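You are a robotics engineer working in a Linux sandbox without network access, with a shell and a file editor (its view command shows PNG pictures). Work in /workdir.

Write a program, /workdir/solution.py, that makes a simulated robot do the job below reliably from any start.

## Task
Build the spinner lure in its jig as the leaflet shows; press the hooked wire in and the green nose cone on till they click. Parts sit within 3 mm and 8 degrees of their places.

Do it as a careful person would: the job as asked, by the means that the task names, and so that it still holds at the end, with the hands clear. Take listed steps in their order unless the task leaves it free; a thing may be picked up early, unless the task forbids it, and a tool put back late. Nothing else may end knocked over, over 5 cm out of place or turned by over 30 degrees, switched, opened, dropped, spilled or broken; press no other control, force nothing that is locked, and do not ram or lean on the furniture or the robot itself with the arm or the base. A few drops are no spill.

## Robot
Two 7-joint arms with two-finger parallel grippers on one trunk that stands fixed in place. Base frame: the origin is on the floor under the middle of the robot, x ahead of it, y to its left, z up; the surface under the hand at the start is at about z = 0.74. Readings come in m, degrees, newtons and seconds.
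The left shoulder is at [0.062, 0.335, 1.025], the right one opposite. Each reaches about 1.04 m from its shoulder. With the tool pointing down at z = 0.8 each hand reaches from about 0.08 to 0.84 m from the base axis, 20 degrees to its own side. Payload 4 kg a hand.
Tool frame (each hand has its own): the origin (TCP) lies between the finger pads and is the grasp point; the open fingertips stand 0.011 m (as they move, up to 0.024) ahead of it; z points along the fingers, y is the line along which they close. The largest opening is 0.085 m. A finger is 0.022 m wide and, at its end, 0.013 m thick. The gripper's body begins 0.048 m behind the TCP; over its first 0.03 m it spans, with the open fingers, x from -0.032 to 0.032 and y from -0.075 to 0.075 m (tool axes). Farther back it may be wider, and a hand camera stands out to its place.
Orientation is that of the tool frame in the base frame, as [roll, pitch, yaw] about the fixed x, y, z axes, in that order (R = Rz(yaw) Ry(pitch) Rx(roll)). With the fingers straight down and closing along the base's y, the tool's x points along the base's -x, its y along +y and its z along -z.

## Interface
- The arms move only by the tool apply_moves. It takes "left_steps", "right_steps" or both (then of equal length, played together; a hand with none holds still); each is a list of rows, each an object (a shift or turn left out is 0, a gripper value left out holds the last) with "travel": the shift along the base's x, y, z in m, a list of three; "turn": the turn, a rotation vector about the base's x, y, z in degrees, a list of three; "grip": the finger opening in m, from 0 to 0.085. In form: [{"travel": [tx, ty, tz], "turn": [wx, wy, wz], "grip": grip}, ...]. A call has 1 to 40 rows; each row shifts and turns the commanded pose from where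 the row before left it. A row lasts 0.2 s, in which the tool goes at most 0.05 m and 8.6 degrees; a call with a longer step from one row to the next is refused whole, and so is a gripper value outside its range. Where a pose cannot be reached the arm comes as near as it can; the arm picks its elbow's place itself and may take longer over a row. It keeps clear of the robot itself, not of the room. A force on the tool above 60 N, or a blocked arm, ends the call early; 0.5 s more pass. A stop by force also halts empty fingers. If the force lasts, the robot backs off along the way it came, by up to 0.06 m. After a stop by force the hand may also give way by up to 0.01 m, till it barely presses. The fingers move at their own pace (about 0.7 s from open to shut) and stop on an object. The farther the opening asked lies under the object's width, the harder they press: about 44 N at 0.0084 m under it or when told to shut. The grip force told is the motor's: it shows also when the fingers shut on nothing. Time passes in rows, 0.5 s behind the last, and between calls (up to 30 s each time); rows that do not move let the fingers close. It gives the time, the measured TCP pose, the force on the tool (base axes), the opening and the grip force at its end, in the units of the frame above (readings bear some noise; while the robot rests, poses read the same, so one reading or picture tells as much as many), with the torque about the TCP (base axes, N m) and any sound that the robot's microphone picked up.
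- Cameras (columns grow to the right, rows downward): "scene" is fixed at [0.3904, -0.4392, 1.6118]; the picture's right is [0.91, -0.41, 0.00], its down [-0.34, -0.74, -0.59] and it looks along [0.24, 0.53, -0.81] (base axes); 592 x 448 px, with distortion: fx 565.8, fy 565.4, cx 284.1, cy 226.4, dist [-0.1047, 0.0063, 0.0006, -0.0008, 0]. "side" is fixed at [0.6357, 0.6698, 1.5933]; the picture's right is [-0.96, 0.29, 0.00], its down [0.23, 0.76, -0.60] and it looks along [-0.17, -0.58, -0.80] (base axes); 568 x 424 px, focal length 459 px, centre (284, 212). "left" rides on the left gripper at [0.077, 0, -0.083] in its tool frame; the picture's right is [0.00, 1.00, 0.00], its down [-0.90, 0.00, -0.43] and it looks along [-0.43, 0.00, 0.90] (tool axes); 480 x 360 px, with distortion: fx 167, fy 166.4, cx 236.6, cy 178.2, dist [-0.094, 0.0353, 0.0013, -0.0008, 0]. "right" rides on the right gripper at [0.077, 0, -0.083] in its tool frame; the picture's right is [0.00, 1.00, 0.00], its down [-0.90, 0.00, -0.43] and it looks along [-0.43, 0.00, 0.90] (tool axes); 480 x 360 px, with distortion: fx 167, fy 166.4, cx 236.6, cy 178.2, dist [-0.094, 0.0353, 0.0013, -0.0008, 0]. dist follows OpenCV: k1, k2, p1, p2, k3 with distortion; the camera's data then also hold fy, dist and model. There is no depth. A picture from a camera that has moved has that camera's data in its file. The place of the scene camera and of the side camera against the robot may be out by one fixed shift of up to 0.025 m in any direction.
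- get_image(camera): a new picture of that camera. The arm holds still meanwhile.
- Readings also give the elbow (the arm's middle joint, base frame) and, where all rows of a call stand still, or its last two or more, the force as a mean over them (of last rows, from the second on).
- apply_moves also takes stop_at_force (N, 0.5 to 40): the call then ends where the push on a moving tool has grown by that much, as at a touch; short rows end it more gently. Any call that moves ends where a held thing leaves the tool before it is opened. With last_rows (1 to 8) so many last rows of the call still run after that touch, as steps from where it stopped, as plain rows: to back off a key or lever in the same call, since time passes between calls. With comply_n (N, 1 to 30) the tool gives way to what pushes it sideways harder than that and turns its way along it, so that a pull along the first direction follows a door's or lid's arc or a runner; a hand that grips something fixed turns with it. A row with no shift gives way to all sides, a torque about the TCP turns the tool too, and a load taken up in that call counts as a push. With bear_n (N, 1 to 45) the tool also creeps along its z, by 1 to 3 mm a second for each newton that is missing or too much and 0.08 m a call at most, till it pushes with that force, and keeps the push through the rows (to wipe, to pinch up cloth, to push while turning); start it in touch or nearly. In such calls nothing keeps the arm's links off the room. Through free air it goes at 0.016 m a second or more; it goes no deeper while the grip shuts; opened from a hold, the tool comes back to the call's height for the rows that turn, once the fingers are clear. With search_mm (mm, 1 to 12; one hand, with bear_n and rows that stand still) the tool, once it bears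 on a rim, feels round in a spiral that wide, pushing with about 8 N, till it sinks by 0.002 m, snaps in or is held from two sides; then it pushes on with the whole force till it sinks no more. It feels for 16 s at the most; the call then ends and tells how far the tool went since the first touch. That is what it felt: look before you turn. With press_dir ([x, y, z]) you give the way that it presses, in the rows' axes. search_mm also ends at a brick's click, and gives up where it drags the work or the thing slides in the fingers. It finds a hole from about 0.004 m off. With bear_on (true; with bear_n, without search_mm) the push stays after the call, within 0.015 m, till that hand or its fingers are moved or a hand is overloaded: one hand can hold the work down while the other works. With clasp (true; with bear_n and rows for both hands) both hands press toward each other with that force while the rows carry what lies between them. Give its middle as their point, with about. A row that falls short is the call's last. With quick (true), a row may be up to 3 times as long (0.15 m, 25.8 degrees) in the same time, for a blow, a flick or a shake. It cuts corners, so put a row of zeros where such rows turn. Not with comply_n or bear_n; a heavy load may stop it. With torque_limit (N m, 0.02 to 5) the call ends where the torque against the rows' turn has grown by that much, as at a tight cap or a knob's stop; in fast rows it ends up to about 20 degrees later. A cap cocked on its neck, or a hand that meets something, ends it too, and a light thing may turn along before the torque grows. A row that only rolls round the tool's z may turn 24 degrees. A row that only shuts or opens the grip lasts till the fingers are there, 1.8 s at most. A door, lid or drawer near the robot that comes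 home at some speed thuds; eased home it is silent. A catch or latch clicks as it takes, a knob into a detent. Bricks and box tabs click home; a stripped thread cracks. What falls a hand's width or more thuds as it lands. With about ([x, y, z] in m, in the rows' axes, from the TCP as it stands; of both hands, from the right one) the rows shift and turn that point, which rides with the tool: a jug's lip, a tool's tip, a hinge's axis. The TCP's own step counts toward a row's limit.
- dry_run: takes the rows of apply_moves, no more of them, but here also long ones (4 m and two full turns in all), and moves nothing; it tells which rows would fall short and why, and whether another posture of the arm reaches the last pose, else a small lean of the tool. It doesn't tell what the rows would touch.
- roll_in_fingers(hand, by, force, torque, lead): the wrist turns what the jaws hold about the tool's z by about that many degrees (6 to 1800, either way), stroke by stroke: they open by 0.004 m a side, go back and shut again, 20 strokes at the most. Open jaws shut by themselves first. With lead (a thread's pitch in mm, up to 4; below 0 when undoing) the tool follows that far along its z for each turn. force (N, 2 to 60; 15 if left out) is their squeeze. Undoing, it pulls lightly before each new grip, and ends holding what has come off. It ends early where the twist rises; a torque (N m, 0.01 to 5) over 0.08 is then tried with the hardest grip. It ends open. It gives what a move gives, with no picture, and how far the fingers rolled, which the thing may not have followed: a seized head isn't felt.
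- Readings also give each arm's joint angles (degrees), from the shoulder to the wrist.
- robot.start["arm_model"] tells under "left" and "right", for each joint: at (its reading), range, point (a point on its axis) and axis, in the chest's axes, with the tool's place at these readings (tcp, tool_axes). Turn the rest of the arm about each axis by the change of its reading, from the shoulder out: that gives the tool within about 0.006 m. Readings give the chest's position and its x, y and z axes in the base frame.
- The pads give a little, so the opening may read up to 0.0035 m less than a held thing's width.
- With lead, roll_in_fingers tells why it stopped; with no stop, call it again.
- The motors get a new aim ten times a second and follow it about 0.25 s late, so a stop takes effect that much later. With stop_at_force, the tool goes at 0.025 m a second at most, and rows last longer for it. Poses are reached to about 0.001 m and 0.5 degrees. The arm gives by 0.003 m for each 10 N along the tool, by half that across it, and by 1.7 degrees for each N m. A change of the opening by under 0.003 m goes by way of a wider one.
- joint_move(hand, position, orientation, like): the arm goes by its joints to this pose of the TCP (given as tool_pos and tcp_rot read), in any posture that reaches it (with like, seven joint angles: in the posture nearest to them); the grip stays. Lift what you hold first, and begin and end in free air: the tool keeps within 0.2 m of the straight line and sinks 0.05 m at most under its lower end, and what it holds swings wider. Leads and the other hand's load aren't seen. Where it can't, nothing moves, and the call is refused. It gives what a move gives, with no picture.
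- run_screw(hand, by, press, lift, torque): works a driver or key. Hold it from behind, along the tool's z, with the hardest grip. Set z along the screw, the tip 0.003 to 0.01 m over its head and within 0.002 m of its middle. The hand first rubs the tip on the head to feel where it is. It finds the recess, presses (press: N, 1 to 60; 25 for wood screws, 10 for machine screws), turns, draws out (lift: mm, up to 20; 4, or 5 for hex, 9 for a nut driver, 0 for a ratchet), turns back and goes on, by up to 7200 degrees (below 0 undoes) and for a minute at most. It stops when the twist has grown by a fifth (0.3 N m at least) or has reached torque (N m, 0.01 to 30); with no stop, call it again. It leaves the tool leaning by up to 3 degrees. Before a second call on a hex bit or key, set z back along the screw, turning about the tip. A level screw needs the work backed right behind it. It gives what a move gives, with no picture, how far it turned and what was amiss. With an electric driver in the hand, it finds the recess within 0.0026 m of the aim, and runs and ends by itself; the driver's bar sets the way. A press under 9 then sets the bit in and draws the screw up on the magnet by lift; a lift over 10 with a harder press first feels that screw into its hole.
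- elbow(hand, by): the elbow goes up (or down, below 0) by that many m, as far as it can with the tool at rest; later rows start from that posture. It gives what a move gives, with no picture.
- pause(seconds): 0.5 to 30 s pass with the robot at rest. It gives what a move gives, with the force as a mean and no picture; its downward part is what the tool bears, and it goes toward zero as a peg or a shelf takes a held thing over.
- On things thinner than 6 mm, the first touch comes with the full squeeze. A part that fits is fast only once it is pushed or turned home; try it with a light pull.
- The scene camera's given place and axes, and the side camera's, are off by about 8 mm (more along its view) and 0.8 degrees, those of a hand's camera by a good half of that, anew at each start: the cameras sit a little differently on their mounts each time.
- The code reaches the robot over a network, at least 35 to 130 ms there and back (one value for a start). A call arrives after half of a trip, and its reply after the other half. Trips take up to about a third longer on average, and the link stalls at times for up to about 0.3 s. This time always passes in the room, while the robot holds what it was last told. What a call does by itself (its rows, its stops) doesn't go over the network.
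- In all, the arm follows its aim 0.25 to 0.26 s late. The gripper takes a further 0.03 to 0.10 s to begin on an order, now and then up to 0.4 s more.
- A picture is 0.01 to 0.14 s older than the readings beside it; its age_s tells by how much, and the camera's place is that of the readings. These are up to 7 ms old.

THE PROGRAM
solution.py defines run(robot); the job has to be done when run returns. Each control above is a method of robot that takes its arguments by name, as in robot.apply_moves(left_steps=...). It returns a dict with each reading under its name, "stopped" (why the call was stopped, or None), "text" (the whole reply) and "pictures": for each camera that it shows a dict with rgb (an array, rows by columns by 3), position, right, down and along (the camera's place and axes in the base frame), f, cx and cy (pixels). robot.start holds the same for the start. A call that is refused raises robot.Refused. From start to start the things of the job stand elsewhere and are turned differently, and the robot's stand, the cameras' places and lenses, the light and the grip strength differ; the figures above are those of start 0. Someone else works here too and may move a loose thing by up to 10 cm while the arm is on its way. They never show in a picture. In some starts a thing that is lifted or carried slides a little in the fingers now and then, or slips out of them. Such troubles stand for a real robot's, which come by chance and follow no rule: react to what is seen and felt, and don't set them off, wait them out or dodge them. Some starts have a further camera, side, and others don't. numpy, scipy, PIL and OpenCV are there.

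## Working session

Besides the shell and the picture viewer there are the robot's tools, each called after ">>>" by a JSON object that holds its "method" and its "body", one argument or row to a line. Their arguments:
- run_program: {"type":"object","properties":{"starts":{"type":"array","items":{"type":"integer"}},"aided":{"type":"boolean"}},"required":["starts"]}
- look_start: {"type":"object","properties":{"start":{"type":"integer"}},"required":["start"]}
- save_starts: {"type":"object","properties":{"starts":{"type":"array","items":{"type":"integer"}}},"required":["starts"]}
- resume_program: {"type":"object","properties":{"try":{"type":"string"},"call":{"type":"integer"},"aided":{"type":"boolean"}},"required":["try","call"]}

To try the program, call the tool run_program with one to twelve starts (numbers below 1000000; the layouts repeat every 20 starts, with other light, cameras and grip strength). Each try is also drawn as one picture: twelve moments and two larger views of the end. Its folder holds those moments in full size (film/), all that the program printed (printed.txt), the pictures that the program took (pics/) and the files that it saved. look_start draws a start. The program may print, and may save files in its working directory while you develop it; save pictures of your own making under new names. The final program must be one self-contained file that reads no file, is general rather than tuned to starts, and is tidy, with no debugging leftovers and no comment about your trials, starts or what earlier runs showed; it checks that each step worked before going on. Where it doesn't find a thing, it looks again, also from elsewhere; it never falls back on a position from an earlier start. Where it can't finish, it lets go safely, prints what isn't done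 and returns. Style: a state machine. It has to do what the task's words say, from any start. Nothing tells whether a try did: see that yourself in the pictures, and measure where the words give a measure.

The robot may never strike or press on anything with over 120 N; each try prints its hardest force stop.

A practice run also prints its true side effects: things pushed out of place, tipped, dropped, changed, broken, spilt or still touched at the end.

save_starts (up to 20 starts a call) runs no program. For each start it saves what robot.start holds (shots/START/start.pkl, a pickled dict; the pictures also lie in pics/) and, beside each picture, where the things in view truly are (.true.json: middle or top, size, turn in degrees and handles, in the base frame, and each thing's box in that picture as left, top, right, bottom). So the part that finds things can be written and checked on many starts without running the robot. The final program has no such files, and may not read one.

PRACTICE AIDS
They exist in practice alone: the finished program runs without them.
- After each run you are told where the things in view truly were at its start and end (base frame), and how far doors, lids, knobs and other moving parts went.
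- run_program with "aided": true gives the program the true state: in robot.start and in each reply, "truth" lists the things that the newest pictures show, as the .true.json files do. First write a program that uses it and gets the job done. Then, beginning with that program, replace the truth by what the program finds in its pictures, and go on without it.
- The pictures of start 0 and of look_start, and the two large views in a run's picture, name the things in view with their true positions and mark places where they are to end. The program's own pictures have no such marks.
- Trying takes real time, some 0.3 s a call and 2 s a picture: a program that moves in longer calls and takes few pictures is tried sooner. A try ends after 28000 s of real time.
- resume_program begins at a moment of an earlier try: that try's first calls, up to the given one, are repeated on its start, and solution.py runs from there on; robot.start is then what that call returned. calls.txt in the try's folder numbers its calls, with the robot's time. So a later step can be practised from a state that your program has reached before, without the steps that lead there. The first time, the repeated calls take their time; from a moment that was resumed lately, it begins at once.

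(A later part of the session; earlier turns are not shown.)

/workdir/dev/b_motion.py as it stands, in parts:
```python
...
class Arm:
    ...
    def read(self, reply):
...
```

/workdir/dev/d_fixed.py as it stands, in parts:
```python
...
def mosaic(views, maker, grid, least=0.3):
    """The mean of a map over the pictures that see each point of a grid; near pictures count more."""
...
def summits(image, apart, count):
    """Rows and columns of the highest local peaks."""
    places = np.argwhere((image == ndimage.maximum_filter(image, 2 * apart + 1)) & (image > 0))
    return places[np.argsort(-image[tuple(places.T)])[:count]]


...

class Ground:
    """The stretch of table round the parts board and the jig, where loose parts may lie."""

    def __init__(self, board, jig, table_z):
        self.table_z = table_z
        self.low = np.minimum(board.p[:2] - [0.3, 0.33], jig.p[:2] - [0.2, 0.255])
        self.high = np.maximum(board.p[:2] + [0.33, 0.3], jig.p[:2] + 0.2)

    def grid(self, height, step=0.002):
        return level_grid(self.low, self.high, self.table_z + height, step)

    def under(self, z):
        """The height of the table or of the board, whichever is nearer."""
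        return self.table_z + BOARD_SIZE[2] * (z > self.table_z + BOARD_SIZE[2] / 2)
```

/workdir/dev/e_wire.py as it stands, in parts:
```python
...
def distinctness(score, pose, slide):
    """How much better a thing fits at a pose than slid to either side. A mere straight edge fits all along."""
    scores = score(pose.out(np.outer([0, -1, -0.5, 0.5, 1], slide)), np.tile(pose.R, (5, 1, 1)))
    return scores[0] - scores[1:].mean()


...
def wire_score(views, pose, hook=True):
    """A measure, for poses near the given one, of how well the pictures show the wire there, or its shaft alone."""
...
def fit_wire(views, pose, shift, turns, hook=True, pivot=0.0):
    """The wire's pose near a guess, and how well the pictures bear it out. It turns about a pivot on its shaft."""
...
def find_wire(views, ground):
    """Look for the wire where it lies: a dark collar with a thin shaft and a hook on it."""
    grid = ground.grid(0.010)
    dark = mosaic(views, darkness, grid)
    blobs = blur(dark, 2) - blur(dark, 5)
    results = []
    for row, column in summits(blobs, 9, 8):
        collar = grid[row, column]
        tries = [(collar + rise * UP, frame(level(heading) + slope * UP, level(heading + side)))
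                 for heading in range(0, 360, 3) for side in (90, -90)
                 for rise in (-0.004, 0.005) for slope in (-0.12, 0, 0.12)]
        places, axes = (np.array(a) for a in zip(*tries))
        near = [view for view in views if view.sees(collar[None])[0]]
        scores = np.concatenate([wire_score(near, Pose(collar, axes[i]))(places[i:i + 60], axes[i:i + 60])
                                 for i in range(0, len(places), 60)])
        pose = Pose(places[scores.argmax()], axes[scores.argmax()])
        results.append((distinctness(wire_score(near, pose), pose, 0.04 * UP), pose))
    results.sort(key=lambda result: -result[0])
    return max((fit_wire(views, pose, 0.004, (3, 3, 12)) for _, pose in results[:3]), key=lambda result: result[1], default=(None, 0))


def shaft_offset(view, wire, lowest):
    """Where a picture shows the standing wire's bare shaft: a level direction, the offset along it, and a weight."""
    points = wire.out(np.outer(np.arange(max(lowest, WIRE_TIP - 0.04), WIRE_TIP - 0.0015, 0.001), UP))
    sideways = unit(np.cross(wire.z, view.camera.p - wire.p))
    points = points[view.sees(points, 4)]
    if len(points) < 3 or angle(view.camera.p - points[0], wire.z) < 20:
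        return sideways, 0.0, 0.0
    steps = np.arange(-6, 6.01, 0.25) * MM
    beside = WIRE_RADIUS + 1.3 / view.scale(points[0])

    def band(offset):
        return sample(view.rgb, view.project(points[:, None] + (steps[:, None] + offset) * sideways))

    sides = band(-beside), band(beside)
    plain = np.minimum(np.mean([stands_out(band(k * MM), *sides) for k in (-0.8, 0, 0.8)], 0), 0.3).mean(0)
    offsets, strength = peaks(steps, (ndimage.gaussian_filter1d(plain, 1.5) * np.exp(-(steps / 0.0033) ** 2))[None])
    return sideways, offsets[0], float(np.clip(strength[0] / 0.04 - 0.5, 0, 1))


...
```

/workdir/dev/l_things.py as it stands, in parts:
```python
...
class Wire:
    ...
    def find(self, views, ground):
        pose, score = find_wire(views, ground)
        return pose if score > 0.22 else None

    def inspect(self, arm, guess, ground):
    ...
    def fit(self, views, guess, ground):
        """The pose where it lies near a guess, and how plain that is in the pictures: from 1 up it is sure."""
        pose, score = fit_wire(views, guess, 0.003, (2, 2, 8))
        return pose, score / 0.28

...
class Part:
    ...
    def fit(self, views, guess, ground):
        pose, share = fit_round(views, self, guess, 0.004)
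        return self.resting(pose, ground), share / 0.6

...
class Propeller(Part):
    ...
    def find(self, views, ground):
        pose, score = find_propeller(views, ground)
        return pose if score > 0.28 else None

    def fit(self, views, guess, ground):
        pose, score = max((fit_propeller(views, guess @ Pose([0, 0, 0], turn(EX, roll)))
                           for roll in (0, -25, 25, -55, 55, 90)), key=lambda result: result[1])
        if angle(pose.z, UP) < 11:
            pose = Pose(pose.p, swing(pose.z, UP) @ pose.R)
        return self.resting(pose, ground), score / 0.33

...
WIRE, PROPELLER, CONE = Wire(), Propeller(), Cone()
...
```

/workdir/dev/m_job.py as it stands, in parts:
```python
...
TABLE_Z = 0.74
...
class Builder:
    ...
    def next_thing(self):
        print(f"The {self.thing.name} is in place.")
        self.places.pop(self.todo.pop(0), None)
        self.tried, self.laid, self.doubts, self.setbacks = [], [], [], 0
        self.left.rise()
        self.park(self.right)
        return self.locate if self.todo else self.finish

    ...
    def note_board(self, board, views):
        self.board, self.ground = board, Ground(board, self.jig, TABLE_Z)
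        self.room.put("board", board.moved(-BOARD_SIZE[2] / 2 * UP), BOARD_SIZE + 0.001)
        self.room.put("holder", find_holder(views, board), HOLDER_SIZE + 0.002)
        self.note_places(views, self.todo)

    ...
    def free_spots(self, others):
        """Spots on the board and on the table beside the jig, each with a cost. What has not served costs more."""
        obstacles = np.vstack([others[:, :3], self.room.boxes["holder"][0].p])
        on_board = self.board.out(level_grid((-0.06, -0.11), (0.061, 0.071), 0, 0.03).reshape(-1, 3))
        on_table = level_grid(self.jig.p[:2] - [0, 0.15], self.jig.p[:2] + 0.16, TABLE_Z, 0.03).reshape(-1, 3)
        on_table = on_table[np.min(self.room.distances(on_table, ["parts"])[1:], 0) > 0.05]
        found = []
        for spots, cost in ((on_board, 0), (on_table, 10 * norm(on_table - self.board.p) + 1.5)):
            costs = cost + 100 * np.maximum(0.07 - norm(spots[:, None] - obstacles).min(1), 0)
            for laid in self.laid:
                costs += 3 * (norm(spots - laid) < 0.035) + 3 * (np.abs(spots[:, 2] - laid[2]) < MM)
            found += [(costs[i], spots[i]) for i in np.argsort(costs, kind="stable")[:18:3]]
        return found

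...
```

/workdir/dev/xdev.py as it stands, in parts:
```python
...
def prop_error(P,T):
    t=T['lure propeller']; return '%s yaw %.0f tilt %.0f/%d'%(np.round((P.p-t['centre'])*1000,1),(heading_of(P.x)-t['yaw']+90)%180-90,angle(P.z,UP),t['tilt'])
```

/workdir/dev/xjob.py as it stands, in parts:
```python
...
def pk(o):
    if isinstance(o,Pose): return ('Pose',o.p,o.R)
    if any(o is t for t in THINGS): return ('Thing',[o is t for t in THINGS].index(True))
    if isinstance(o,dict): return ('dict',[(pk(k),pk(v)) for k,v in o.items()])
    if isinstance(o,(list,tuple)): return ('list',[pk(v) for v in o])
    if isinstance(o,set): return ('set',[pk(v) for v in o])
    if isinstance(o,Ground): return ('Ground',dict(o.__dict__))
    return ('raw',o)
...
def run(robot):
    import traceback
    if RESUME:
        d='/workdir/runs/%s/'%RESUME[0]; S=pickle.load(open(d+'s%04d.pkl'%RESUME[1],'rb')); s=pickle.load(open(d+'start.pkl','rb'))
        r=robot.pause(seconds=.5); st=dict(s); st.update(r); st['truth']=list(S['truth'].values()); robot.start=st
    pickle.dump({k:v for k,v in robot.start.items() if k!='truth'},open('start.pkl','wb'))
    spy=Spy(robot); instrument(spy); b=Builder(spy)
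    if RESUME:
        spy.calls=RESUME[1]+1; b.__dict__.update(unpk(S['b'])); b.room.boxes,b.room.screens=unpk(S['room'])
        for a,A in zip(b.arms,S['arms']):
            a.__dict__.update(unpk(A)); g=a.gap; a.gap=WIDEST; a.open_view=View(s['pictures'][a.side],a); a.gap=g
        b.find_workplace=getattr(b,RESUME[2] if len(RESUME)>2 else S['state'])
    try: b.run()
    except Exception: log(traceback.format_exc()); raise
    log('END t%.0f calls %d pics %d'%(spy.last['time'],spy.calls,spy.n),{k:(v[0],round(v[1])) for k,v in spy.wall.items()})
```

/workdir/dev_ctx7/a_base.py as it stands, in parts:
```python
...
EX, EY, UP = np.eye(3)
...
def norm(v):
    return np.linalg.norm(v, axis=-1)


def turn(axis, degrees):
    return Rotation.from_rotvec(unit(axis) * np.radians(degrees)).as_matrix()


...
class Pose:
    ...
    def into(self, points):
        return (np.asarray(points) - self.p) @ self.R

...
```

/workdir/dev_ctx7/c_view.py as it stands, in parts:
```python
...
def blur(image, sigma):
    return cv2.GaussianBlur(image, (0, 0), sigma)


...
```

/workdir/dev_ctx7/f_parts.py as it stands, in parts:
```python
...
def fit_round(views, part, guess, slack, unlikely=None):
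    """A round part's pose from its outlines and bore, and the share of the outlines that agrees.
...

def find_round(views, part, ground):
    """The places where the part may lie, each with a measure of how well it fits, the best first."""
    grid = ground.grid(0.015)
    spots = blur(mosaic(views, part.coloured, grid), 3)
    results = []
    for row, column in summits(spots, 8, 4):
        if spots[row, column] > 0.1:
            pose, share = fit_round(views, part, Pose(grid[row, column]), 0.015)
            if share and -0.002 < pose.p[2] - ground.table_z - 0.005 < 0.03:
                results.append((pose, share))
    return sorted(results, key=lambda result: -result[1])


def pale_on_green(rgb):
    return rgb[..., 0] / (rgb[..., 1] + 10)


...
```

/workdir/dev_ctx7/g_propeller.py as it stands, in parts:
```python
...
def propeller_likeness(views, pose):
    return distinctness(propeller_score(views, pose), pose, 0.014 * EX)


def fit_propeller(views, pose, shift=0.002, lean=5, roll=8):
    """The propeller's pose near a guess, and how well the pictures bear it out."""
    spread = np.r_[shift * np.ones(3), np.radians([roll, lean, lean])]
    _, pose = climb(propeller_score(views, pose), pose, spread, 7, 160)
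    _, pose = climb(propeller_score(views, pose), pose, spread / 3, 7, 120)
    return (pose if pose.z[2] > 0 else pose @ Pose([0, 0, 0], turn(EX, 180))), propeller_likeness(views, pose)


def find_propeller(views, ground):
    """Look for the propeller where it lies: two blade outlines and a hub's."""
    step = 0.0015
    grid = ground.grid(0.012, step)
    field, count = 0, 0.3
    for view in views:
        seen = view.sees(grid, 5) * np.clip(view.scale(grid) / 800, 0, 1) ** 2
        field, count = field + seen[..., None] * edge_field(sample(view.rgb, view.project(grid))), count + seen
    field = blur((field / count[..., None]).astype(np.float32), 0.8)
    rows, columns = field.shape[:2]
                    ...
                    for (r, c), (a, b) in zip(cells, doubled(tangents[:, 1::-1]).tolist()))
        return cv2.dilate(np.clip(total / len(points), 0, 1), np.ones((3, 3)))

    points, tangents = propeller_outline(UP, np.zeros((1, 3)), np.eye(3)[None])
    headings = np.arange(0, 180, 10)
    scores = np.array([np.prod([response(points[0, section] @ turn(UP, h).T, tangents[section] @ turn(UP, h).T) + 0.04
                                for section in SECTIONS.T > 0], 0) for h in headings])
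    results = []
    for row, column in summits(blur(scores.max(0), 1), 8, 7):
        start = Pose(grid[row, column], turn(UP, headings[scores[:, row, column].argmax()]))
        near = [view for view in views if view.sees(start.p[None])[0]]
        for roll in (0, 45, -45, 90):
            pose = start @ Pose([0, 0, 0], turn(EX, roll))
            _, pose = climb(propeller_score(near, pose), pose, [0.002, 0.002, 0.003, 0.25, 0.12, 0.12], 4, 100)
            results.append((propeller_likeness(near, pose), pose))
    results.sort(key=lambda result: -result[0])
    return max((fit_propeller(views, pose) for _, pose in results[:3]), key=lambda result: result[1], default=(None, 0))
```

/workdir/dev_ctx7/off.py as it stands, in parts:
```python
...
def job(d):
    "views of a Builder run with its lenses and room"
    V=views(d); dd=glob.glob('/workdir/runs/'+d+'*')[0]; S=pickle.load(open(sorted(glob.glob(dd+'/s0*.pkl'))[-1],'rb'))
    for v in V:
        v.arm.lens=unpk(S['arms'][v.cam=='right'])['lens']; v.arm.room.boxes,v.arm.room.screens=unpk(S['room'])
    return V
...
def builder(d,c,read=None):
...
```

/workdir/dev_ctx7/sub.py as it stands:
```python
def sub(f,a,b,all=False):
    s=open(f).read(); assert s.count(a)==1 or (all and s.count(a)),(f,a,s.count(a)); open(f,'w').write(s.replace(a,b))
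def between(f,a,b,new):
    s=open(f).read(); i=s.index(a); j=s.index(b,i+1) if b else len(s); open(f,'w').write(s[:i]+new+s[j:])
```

View /tmp/m.png

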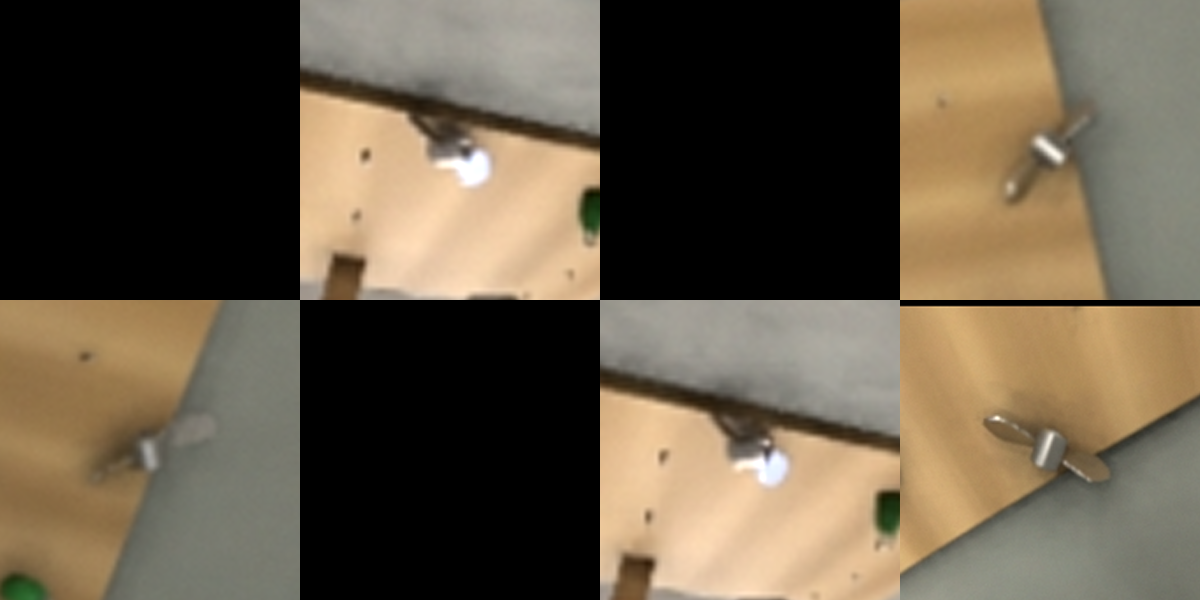

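```bash
cd /workdir/dev; cat > /tmp/e.py <<'E'
exec(open('/workdir/dev/sub.py').read())
sub('d_fixed.py','''        self.table_z = table_z
        self.low =''','''        self.jig, self.table_z = jig, table_z
        self.low =''')
sub('d_fixed.py','''    def under(self, z):''','''    def is_open(self, points):
        """Which points lie clear of the jig's block, seen from above."""
        return np.any(np.abs(self.jig.into(points)[..., :2]) > [0.019, 0.036], -1)

    def under(self, z):''')
sub('g_propeller.py','summits(blur(scores.max(0), 1), 8, 7)','summits(blur(scores.max(0), 1) * ground.is_open(grid), 8, 7)')
sub('g_propeller.py','''            results.append((propeller_likeness(near, pose), pose))''','''            results.append((propeller_likeness(near, pose) * ground.is_open(pose.p), pose))''')
sub('l_things.py','''        pose, score = max((fit_propeller(views, guess @ Pose([0, 0, 0], turn(EX, roll)))
                           for roll in (0, -25, 25, -55, 55, 90)), key=lambda result: result[1])
''','''        starts = [guess @ Pose([0, 0, 0], turn(EX, roll)) for roll in (0, -25, 25, -55, 55, 90)]
        pose, score = max((fit_propeller(views, start) for start in starts), key=lambda result: result[1])
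        if score < 0.33:
            found = find_propeller(views, ground.round(guess.p, 0.045))
            pose, score = max((pose, score), found, key=lambda result: result[1])
''')
sub('d_fixed.py','''    def grid(self, height, step=0.002):''','''    def round(self, point, reach):
        ground = copy.copy(self)
        ground.low, ground.high = point[:2] - reach, point[:2] + reach
        return ground

    def grid(self, height, step=0.002):''')
E
python3 /tmp/e.py; cat > /tmp/a13.py <<'E'
exec(open('/workdir/dev/off.py').read())
V=job('028_start85')
for c,a,z in ((411,87,90),(467,103,106),(525,121,124),(314,62,65),(298,57,59),(342,66,68),(371,76,79)):
    b,T=builder('028_start85',c); b.ground.jig=b.jig; W=[v for v in V if a<=v.i<z and v.tag.startswith('locate')]; t=time.time()
    P,plain=PROPELLER.fit(W,b.places[PROPELLER],b.ground); print(c,len(W),prop_error(P,W[-1].truth),'%.2f'%plain,'%.1fs'%(time.time()-t))
for a,z in ((68,71),(71,76),(79,84),(90,93),(105,110),(113,118)):
    W=[v for v in V if a<=v.i<z]; P,s=find_propeller(W,b.ground); print(a,z,{v.tag for v in W},prop_error(P,W[-1].truth),'%.2f'%s)
E
python3 /tmp/a13.py
```

```text
411 3 [0.1 0.5 0.1] yaw 0 tilt 87/85 1.31 2.5s
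467 2 [-0.1  0.9 -0.2] yaw 0 tilt 87/85 1.37 1.5s
525 3 [ 0.2  0.7 -0.4] yaw 0 tilt 89/85 1.27 0.9s
314 3 [-0.4  2.2  0.5] yaw -2 tilt 87/95 1.45 0.9s
298 2 [ 7.4 58.   5.6] yaw 25 tilt 29/95 0.14 1.6s
342 2 [-0.2 -0.6 -2.3] yaw 2 tilt 67/85 1.10 1.5s
371 3 [ -19.3 -251.3    5.7] yaw 17 tilt 11/85 0.52 1.9s
68 71 {'search:propeller'} [ 0.1 -2.4 -4.2] yaw -2 tilt 82/85 0.27
71 76 {'search:propeller'} [ -37.3 -253.9   -7.7] yaw -30 tilt 64/85 0.20
79 84 {'locate:propeller'} [ -37.7 -252.1   -5.5] yaw -31 tilt 61/85 0.23
90 93 {'search:propeller'} [ -42.1 -257.5   -4.2] yaw -38 tilt 17/85 0.36
105 110 {'search:propeller'} [ -37.5 -251.8   -5.8] yaw -30 tilt 61/85 0.24
113 118 {'locate:propeller'} [ -37.2 -252.2   -5.6] yaw -31 tilt 60/85 0.23
```

```bash
cd /workdir/dev; cat > /tmp/e.py <<'E'
exec(open('/workdir/dev/sub.py').read())
between('d_fixed.py','class Ground:','    def grid(self','''class Ground:
    """The stretch of table round the parts board and the jig, where loose parts may lie."""

    def __init__(self, board, jig, table_z, doubts):
        self.jig, self.table_z, self.doubts = jig, table_z, doubts
        self.low = np.minimum(board.p[:2] - [0.3, 0.33], jig.p[:2] - [0.2, 0.255])
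        self.high = np.maximum(board.p[:2] + [0.33, 0.3], jig.p[:2] + 0.2)

    def round(self, point, reach):
        ground = copy.copy(self)
        ground.low, ground.high = point[:2] - reach, point[:2] + reach
        return ground

''')
between('d_fixed.py','    def is_open(self','    def under','''    def likelihood(self, points):
        """Nil in the jig's block, and less for each close look that has shown nothing at a place."""
        doubts = sum(norm((points - doubt)[..., :2]) < 0.02 for doubt in self.doubts)
        return np.any(np.abs(self.jig.into(points)[..., :2]) > [0.015, 0.033], -1) * 0.65 ** doubts

    def ranked(self, found):
        """Poses with their scores, the likeliest first."""
        return sorted(found, key=lambda result: -result[1] * self.likelihood(result[0].p))

''')
sub('g_propeller.py','* ground.is_open(grid), 8, 7)','* ground.likelihood(grid), 8, 7)')
between('g_propeller.py','            results.append((propeller_likeness',None,'''            found.append((pose, propeller_likeness(near, pose)))
    return ground.ranked([fit_propeller(views, pose) for pose, _ in ground.ranked(found)[:3]])


''')
sub('g_propeller.py','    results = []\n','    found = []\n')
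sub('g_propeller.py','"""Look for the propeller where it lies: two blade outlines and a hub\'s."""','"""The places, with scores, where two blade outlines and a hub\'s show. The likeliest comes first."""')
between('e_wire.py','        results.append((distinctness','def shaft_offset','''        found.append((pose, distinctness(wire_score(near, pose), pose, 0.04 * UP)))
    return ground.ranked([fit_wire(views, pose, 0.004, (3, 3, 12)) for pose, _ in ground.ranked(found)[:3]])


''')
sub('e_wire.py','    results = []\n','    found = []\n')
sub('e_wire.py','"""Look for the wire where it lies: a dark collar with a thin shaft and a hook on it."""','"""The places, with scores, where a dark collar with a thin shaft and a hook shows. The likeliest comes first."""')
between('f_parts.py','def find_round(','def pale_on_green','''def find_round(views, part, ground):
    """The places, with scores, where a round part shows. The likeliest comes first."""
    grid = ground.grid(0.015)
    spots = blur(mosaic(views, part.coloured, grid), 3)
    found = [fit_round(views, part, Pose(grid[row, column]), 0.015)
             for row, column in summits(spots, 8, 4) if spots[row, column] > 0.1]
    return ground.ranked([(pose, share) for pose, share in found if share and 0.003 < pose.p[2] - ground.table_z < 0.035])


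''')
sub('l_things.py','''        pose, score = find_wire(views, ground)
        return pose if score > 0.22 else None
''','''        return next((pose for pose, score in find_wire(views, ground) if score > 0.22), None)
''')
sub('l_things.py','''        pose, score = find_propeller(views, ground)
        return pose if score > 0.28 else None
''','''        return next((pose for pose, score in find_propeller(views, ground) if score > 0.25), None)
''')
sub('l_things.py','''            found = find_propeller(views, ground.round(guess.p, 0.045))
            pose, score = max((pose, score), found, key=lambda result: result[1])
''','''            found = find_propeller(views, ground.round(guess.p, 0.045))
            pose, score = max([(pose, score), *found], key=lambda result: result[1])
''')
sub('m_job.py','Ground(board, self.jig, TABLE_Z)','Ground(board, self.jig, TABLE_Z, self.doubts)')
sub('m_job.py','''        self.places.pop(self.todo.pop(0), None)
        self.tried, self.laid, self.doubts, self.setbacks = [], [], [], 0
''','''        self.places.pop(self.todo.pop(0), None)
        self.tried, self.laid, self.setbacks = [], [], 0
        self.doubts.clear()
''')
sub('off.py',"    for a,A in zip(b.arms,S['arms']):\n        a.__dict__","    if b.ground: b.ground.jig,b.ground.doubts=b.jig,b.doubts\n    for a,A in zip(b.arms,S['arms']):\n        a.__dict__")
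sub('xjob.py',"        b.find_workplace=getattr","        if b.ground: b.ground.jig,b.ground.doubts=b.jig,b.doubts\n        b.find_workplace=getattr")
sub('xjob.py',"return ('Ground',dict(o.__dict__))","return ('Ground',{k:v for k,v in o.__dict__.items() if k!='jig'})")
E
python3 /tmp/e.py; sed -i 's/P,s=find_propeller(W,b.ground)/P,s=find_propeller(W,b.ground)[0]/' /tmp/a13.py; python3 /tmp/a13.py; sed -n 1,94p f_parts.py
```

```text
411 3 [0.1 0.5 0.1] yaw 0 tilt 87/85 1.31 1.8s
467 2 [-0.1  0.9 -0.2] yaw 0 tilt 87/85 1.37 1.8s
525 3 [ 0.2  0.7 -0.4] yaw 0 tilt 89/85 1.27 1.4s
314 3 [-0.4  2.2  0.5] yaw -2 tilt 87/95 1.45 1.2s
298 2 [ 7.4 58.   5.6] yaw 25 tilt 29/95 0.14 1.8s
342 2 [-0.2 -0.6 -2.3] yaw 2 tilt 67/85 1.10 1.6s
371 3 [ -17.9 -237.7   -4. ] yaw 44 tilt 12/85 0.55 2.6s
68 71 {'search:propeller'} [ 0.1 -2.4 -4.2] yaw -2 tilt 82/85 0.27
71 76 {'search:propeller'} [ -37.3 -253.9   -7.7] yaw -30 tilt 64/85 0.20
79 84 {'locate:propeller'} [ -37.7 -252.1   -5.5] yaw -31 tilt 61/85 0.23
90 93 {'search:propeller'} [ -42.1 -257.5   -4.2] yaw -38 tilt 17/85 0.36
105 110 {'search:propeller'} [ -36.8 -256.6  -11.2] yaw -30 tilt 67/85 0.22
113 118 {'locate:propeller'} [ -37.2 -252.2   -5.6] yaw -31 tilt 60/85 0.23
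# ------------------------------------------------------------ the round parts
# A part's frame has the origin at half its height and z along its bore, toward its top.

def sphere_directions(count):
    z = np.linspace(1, -1, count)
    around = 2.399963 * np.arange(count)
    return np.column_stack([np.sqrt(1 - z * z) * np.cos(around), np.sqrt(1 - z * z) * np.sin(around), z])


AXES = sphere_directions(700)
NUDGES = np.vstack([sphere_directions(30) * size for size in (0.3, 0.65, 1)])


def touching_planes(view, part, near):
    """Planes through the camera that touch the part's outline: normals, offsets and pixels to the metre."""
    if not view.sees(near[None], 0, solid=False)[0]:
        return None
    patches, scale = view.map(part.patches), view.scale(near)
    rays = np.array([level(a)[:2] for a in range(0, 360, 6)])
    inside = np.round(view.project(near) + np.vstack([rays * r * part.reach * scale for r in (0.2, 0.5, 0.8)]))
    counts = np.bincount(sample(patches, inside).astype(int))[1:]
    if counts.sum() < 15:
        return None
    patch = (patches == counts.argmax() + 1).astype(np.uint8)
    hull = cv2.convexHull(cv2.findNonZero(patch))
    cv2.fillConvexPoly(patch, hull, 1)
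    middle = np.argwhere(patch).mean(0)[::-1]
    steps = np.arange(0, 2.5 * part.reach * scale, 0.25)
    length = 0.25 * sample(patch.astype(np.float32), middle + steps[:, None] * rays[:, None]).sum(1)
    edges, strength = falling_edges(blur(view.map(part.tinted), 0.7), middle + (length[:, None] + 0.4) * rays, rays, 2)
    length = ndimage.gaussian_filter1d(ndimage.median_filter(norm(edges - middle), 5, mode="wrap"), 0.8, mode="wrap")
    edges = middle + length[:, None] * rays
    spots = view.camera.p + view.rays(edges) * norm(near - view.camera.p)
    good = view.sees(spots, 1) & (strength > 0.25 * np.median(strength))
    good = ndimage.minimum_filter1d(good, 3, mode="wrap")
    outward = rays[::2]
    farthest = (outward @ edges.T).argmax(1)
    outward, marks = outward[good[farthest]], edges[farthest[good[farthest]]]
    normals = unit(np.cross(view.rays(marks + outward[:, ::-1] * [-1, 1]), view.rays(marks)))
    return normals, normals @ view.camera.p, np.full(len(normals), scale)


def brightness(rgb):
    return rgb.max(-1)


def bore_evidence(view, part, middles, axes):
    """How plainly a picture shows the bore's mouth where each pose has it: dark or, seen through, without colour."""
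    facing = np.sum(axes * unit(view.camera.p - middles), 1)
    mouths = view.project(middles + axes * (np.sign(facing) * (part.half - 0.002))[:, None])
    ring = np.array([level(a)[:2] for a in range(0, 360, 45)]) * view.scale(middles[0])

    def contrast(image):
        typical = np.percentile(sample(image, view.project(middles[0]) + np.vstack([ring * 0.003, ring * 0.005])), 60)
        values = np.clip(sample(image, mouths[:, None] + np.vstack([ring * 0.001, ring * 0.004])) / max(typical + 1, 1), 0, 1)
        return np.clip(np.sort(values[:, 8:])[:, 1:5].mean(1) - values[:, :8].mean(1), 0, 1)

    seen_through = contrast(view.map(part.tinted)) * (np.abs(facing) > 0.96) * part.bored_through
    plain = np.maximum(contrast(view.map(brightness)), seen_through)
    return (plain - 0.08) * np.clip(np.abs(facing) * 4 - 1.4, 0, 1) * ((facing < 0) | part.bored_through)


def fit_round(views, part, guess, slack, unlikely=None):
    """A round part's pose from its outlines and bore, and the share of the outlines that agrees.

    slack is how far the guess may be off along its axes, and unlikely gives a cost for directions
    of the bore other than the guess's. Without it the part may lie any way, and upright is likeliest.
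    """
    found = [(view, touching_planes(view, part, guess.p)) for view in views]
    found = [(view, planes) for view, planes in found if planes is not None and len(planes[0]) >= 8]
    if not found:
        return guess, 0.0
    normals, offsets, scales = (np.concatenate(a) for a in zip(*(planes for _, planes in found)))
    J = np.column_stack([normals * scales[:, None], np.ones(len(scales))])
    prior = np.zeros((4, 4))
    prior[:3, :3], prior[3, 3] = guess.R @ np.diag(1 / np.square(slack * np.ones(3))) @ guess.R.T, 10

    def judged(axes):
        wanted = (offsets - normals @ guess.p - part.extent(axes @ normals.T)) * scales
        trust = np.ones_like(wanted)
        for width in (2.0, 0.8, 0.5, 0.5):
            weighted = trust[:, :, None] * J
            x = np.linalg.solve(weighted.transpose(0, 2, 1) @ J + prior, (wanted[:, None] @ weighted)[:, 0, :, None])[..., 0]
            error = wanted - x @ J.T
            trust = 1 / (1 + (error / width) ** 2)
        middles = guess.p + x[:, :3]
        cost = 0.25 * np.sum(np.log1p((error / 0.5) ** 2), 1) + np.sum(x @ prior * x, 1)
        cost -= 15 * sum(np.minimum(view.scale(guess.p) / 1000, 1.5) ** 2 * bore_evidence(view, part, middles, axes)
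                         for view, _ in found)
        cost += unlikely(axes) if unlikely else 6 * (axes[:, 2] < -0.5)
        return cost, middles, np.mean(np.abs(error) < 0.7, 1)

    likeliest = guess.z if unlikely else UP
    axes = np.vstack([guess.z, AXES[AXES @ likeliest > (-0.05 if unlikely or part.reversible else -2)]])
```

```bash
cd /workdir/dev && ls -la && cat build.sh && cat xjob.py | head -80 && wc -l [a-w]_*.py
```

```text
total 268
drwxr-xr-x  2 agent agent  4096 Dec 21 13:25 .
drwxr-xr-x 14 agent agent  4096 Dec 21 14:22 ..
-rw-r--r--  1 agent agent  3044 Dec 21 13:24 a_base.py
-rw-r--r--  1 agent agent 23254 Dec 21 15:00 b_motion.py
-rw-r--r--  1 agent agent    92 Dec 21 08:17 build.sh
-rw-r--r--  1 agent agent  9551 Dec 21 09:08 c_view.py
-rw-r--r--  1 agent agent 13360 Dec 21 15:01 d_fixed.py
-rw-r--r--  1 agent agent  1624 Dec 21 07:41 e1.py
-rw-r--r--  1 agent agent  1501 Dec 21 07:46 e2.py
-rw-r--r--  1 agent agent  1099 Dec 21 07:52 e3.py
-rw-r--r--  1 agent agent  1133 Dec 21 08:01 e4.py
-rw-r--r--  1 agent agent  4278 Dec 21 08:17 e5.py
-rw-r--r--  1 agent agent  3255 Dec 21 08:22 e6.py
-rw-r--r--  1 agent agent   967 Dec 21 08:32 e7.py
-rw-r--r--  1 agent agent   944 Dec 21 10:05 e8.py
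-rw-r--r--  1 agent agent  1357 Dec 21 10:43 e9.py
-rw-r--r--  1 agent agent  9805 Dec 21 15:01 e_wire.py
-rw-r--r--  1 agent agent  7402 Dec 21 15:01 f_parts.py
-rw-r--r--  1 agent agent  5548 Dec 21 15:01 g_propeller.py
-rw-r--r--  1 agent agent  4956 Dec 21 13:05 k_grasp.py
-rw-r--r--  1 agent agent 14299 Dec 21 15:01 l_things.py
-rw-r--r--  1 agent agent 29942 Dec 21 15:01 m_job.py
-rw-r--r--  1 agent agent   922 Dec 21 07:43 mont.py
-rw-r--r--  1 agent agent   338 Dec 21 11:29 odd.sh
-rw-r--r--  1 agent agent  5064 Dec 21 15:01 off.py
-rw-r--r--  1 agent agent   275 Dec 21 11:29 sub.py
-rw-r--r--  1 agent agent   961 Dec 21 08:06 t1.py.txt
-rw-r--r--  1 agent agent  2785 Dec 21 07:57 t_cal.py.txt
-rw-r--r--  1 agent agent   445 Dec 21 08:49 t_prop.txt
-rw-r--r--  1 agent agent   527 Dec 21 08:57 t_round.txt
-rw-r--r--  1 agent agent   650 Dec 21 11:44 t_time.txt
-rw-r--r--  1 agent agent   512 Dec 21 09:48 t_w.txt
-rw-r--r--  1 agent agent  1218 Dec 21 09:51 t_w2.txt
-rw-r--r--  1 agent agent   429 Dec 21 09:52 t_w3.txt
-rw-r--r--  1 agent agent  6871 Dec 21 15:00 xdev.py
-rw-r--r--  1 agent agent  7285 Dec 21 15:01 xjob.py
-rw-r--r--  1 agent agent  3932 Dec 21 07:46 xlib.py
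-rw-r--r--  1 agent agent   366 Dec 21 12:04 xtest.py
cd /workdir/dev; cat [a-w]_*.py "$@" > ../solution.py; python3 -m py_compile ../solution.py
TRUTHNAME={WIRE:'hooked wire',**dict(zip(PARTS,NAMES))}
THINGS=[WIRE,*PARTS]
def terr(spy,thing,P):
    T=spy.truth; n=TRUTHNAME[thing]
    if P is None: return 'None'
    if n not in T: return str(np.round(P.p*1000))+' tilt %.0f'%angle(P.z,UP)
    if thing is WIRE: return wire_error(P,T[n])
    if n=='lure propeller': return prop_error(P,T)
    e=part_error(P,T,n)
    if n=='nose cone': e+=' yaw %.0f'%((heading_of(P.x)-T[n]['yaw']+90)%180-90)
    return e
def pk(o):
    if isinstance(o,Pose): return ('Pose',o.p,o.R)
    if any(o is t for t in THINGS): return ('Thing',[o is t for t in THINGS].index(True))
    if isinstance(o,dict): return ('dict',[(pk(k),pk(v)) for k,v in o.items()])
    if isinstance(o,(list,tuple)): return ('list',[pk(v) for v in o])
    if isinstance(o,set): return ('set',[pk(v) for v in o])
    if isinstance(o,Ground): return ('Ground',{k:v for k,v in o.__dict__.items() if k!='jig'})
    return ('raw',o)
def unpk(o):
    k=o[0]
    if k=='Pose': return Pose(o[1],o[2])
    if k=='Thing': return THINGS[o[1]]
    if k=='dict': return {unpk(a):unpk(b) for a,b in o[1]}
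    if k=='list': return [unpk(v) for v in o[1]]
    if k=='set': return {unpk(v) for v in o[1]}
    if k=='Ground': g=Ground.__new__(Ground); g.__dict__.update(o[1]); return g
    return o[1]
SKIP=('find_workplace','room','arms','left','right','views')
def snapshot(b,name,spy):
    S={'state':name,'b':pk({k:v for k,v in b.__dict__.items() if k not in SKIP}),'room':pk([b.room.boxes,b.room.screens]),
       'arms':[pk({k:getattr(a,k) for k in('thing','held','width','lens','aim','dropped')}) for a in b.arms],'truth':spy.truth,
       'read':{a:v for a,v in spy.last.items() if a not in('pictures','arm_model','text','truth')},'n':spy.n}
    pickle.dump(S,open('s%04d.pkl'%spy.calls,'wb'))
STATES=['find_workplace','calibrate_hands','locate','search','pick','set_aside','hand_over','insert','thread','slide_down','press_cone','tamp_cone','straighten','check','next_thing','recover','give_up','finish','check_blades']
def instrument(spy):
    T=spy.truth
    def wrap(cls,name,after=None,before=None):
        if not hasattr(cls,name): return
        f=getattr(cls,name)
        def g(self,*a,**k):
            if before: before(self,*a,**k)
            r=f(self,*a,**k)
            if after: after(self,r,*a,**k)
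            return r
        g.__name__=name; setattr(cls,name,g)
    def wrapstate(name):
        if not hasattr(Builder,name): return
        f=getattr(Builder,name)
        def g(self):
            spy.tag=name+':'+(self.thing.name if self.todo else ''); snapshot(self,name,spy)
            log('%s c%d p%d t%.0f cpu%.0f'%(spy.tag,spy.calls,spy.n,spy.last['time'],_time.process_time()))
            try: return f(self)
            except Trouble as e: log('  !!',e); raise
            except Exception:
                import traceback; log('  !! Error',traceback.format_exc()); raise
        g.__name__=name; setattr(Builder,name,g)
    for s in STATES: wrapstate(s)
    def fw(b,r):
        if 'lure jig' in T: log('  board',flat_error(b.board,truth_board(T)),'jig',flat_error(b.jig,truth_jig(T)),'leaflets',[np.round(p.p,2) for p,_ in b.room.screens.values()])
    wrap(Builder,'find_workplace',fw)
    def ch(b,r):
        if 'lure jig' in T: log('  board',flat_error(b.board,truth_board(T)),'holder',np.round(truth_board(T).into(b.room.boxes['holder'][0].p),3),[len(v) for v in b.views.values()])
    wrap(Builder,'calibrate_hands',ch)
    wrap(Builder,'note_places',lambda b,r,views,things:log('  places(%d)'%len(views),' | '.join(t.name[:4]+' '+terr(spy,t,b.places.get(t)) for t in things)))
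    wrap(Builder,'locate',lambda b,r:log('  at',terr(spy,b.thing,b.places.get(b.thing)),r.__name__))
    def tk(b,a,g):
        P=b.places[b.thing]; log('  grasp',a.side[0],'cost %.1f open %.0f/%.0f head %.0f tilt %.0f'%(g.cost,g.opening*1000,g.width*1000,heading_of(g.pose.x),angle(g.pose.z,-UP)),np.round(g.pose.into(P.p)*1000,1))
    wrap(Builder,'take',None,tk)
    wrap(Builder,'refit_load',lambda b,r,arm,views:log('  load(%d)'%len(views),terr(spy,arm.thing,r),'moved',np.round((arm.held.p-spy.held.p)*1000,1),np.round(turn_between(spy.held.R,arm.held.R)),'gap %.1f'%(arm.gap*1000)),lambda b,arm,views:setattr(spy,'held',arm.held))
    wrap(Builder,'refit_jig',lambda b,r,views:'lure jig' in T and log('  jig(%d)'%len(views),flat_error(b.jig,truth_jig(T))))
    wrap(Builder,'refit_wire',lambda b,r,views,bare:log('  shaft',len(views),terr(spy,WIRE,b.wire)))
    def ln(a,r,pose,step=.03,**k):
        if r or a.reply.get('heard'): log('   ',a.side[0],'stop' if r else '',a.reply.get('heard') or '','short %.1f'%(1000*norm(pose.p-a.pose.p)),'F',a.force,'load',None if a.thing is None else np.round(a.load.p*1000,1),(a.reply['stopped'] or '')[8:90] if 'force on the tool changed' not in (a.reply['stopped'] or '') else '')
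    wrap(Arm,'line',ln)
    wrap(Arm,'look_at',lambda a,r,*x,**k:r or log('    no view',a.side,np.round(np.atleast_2d(x[0])[0],3),np.round(list(x[2])[:3])))
    wrap(Arm,'feel_down',lambda a,r:log('    felt',np.round(a.load.p*1000,1),a.force,a.robot.felt))
    wrap(Builder,'lay_down',lambda b,r,arm:log('  laid',terr(spy,spy.laid,b.places[spy.laid]),'lean %.0f'%angle(b.places[spy.laid].z,UP)),lambda b,arm:setattr(spy,'laid',arm.thing))
    wrap(Arm,'grip',lambda a,r,o:o==0 and log('  gap %.1f'%(a.gap*1000),a.force))
    for c in (Wire,Part,Propeller): wrap(c,'fit_held',lambda t,r,*x:r is None and log('    unseen',t.name))
   122 a_base.py
   472 b_motion.py
   200 c_view.py
   263 d_fixed.py
   188 e_wire.py
   136 f_parts.py
   105 g_propeller.py
   104 k_grasp.py
   267 l_things.py
   636 m_job.py
  2493 total
```

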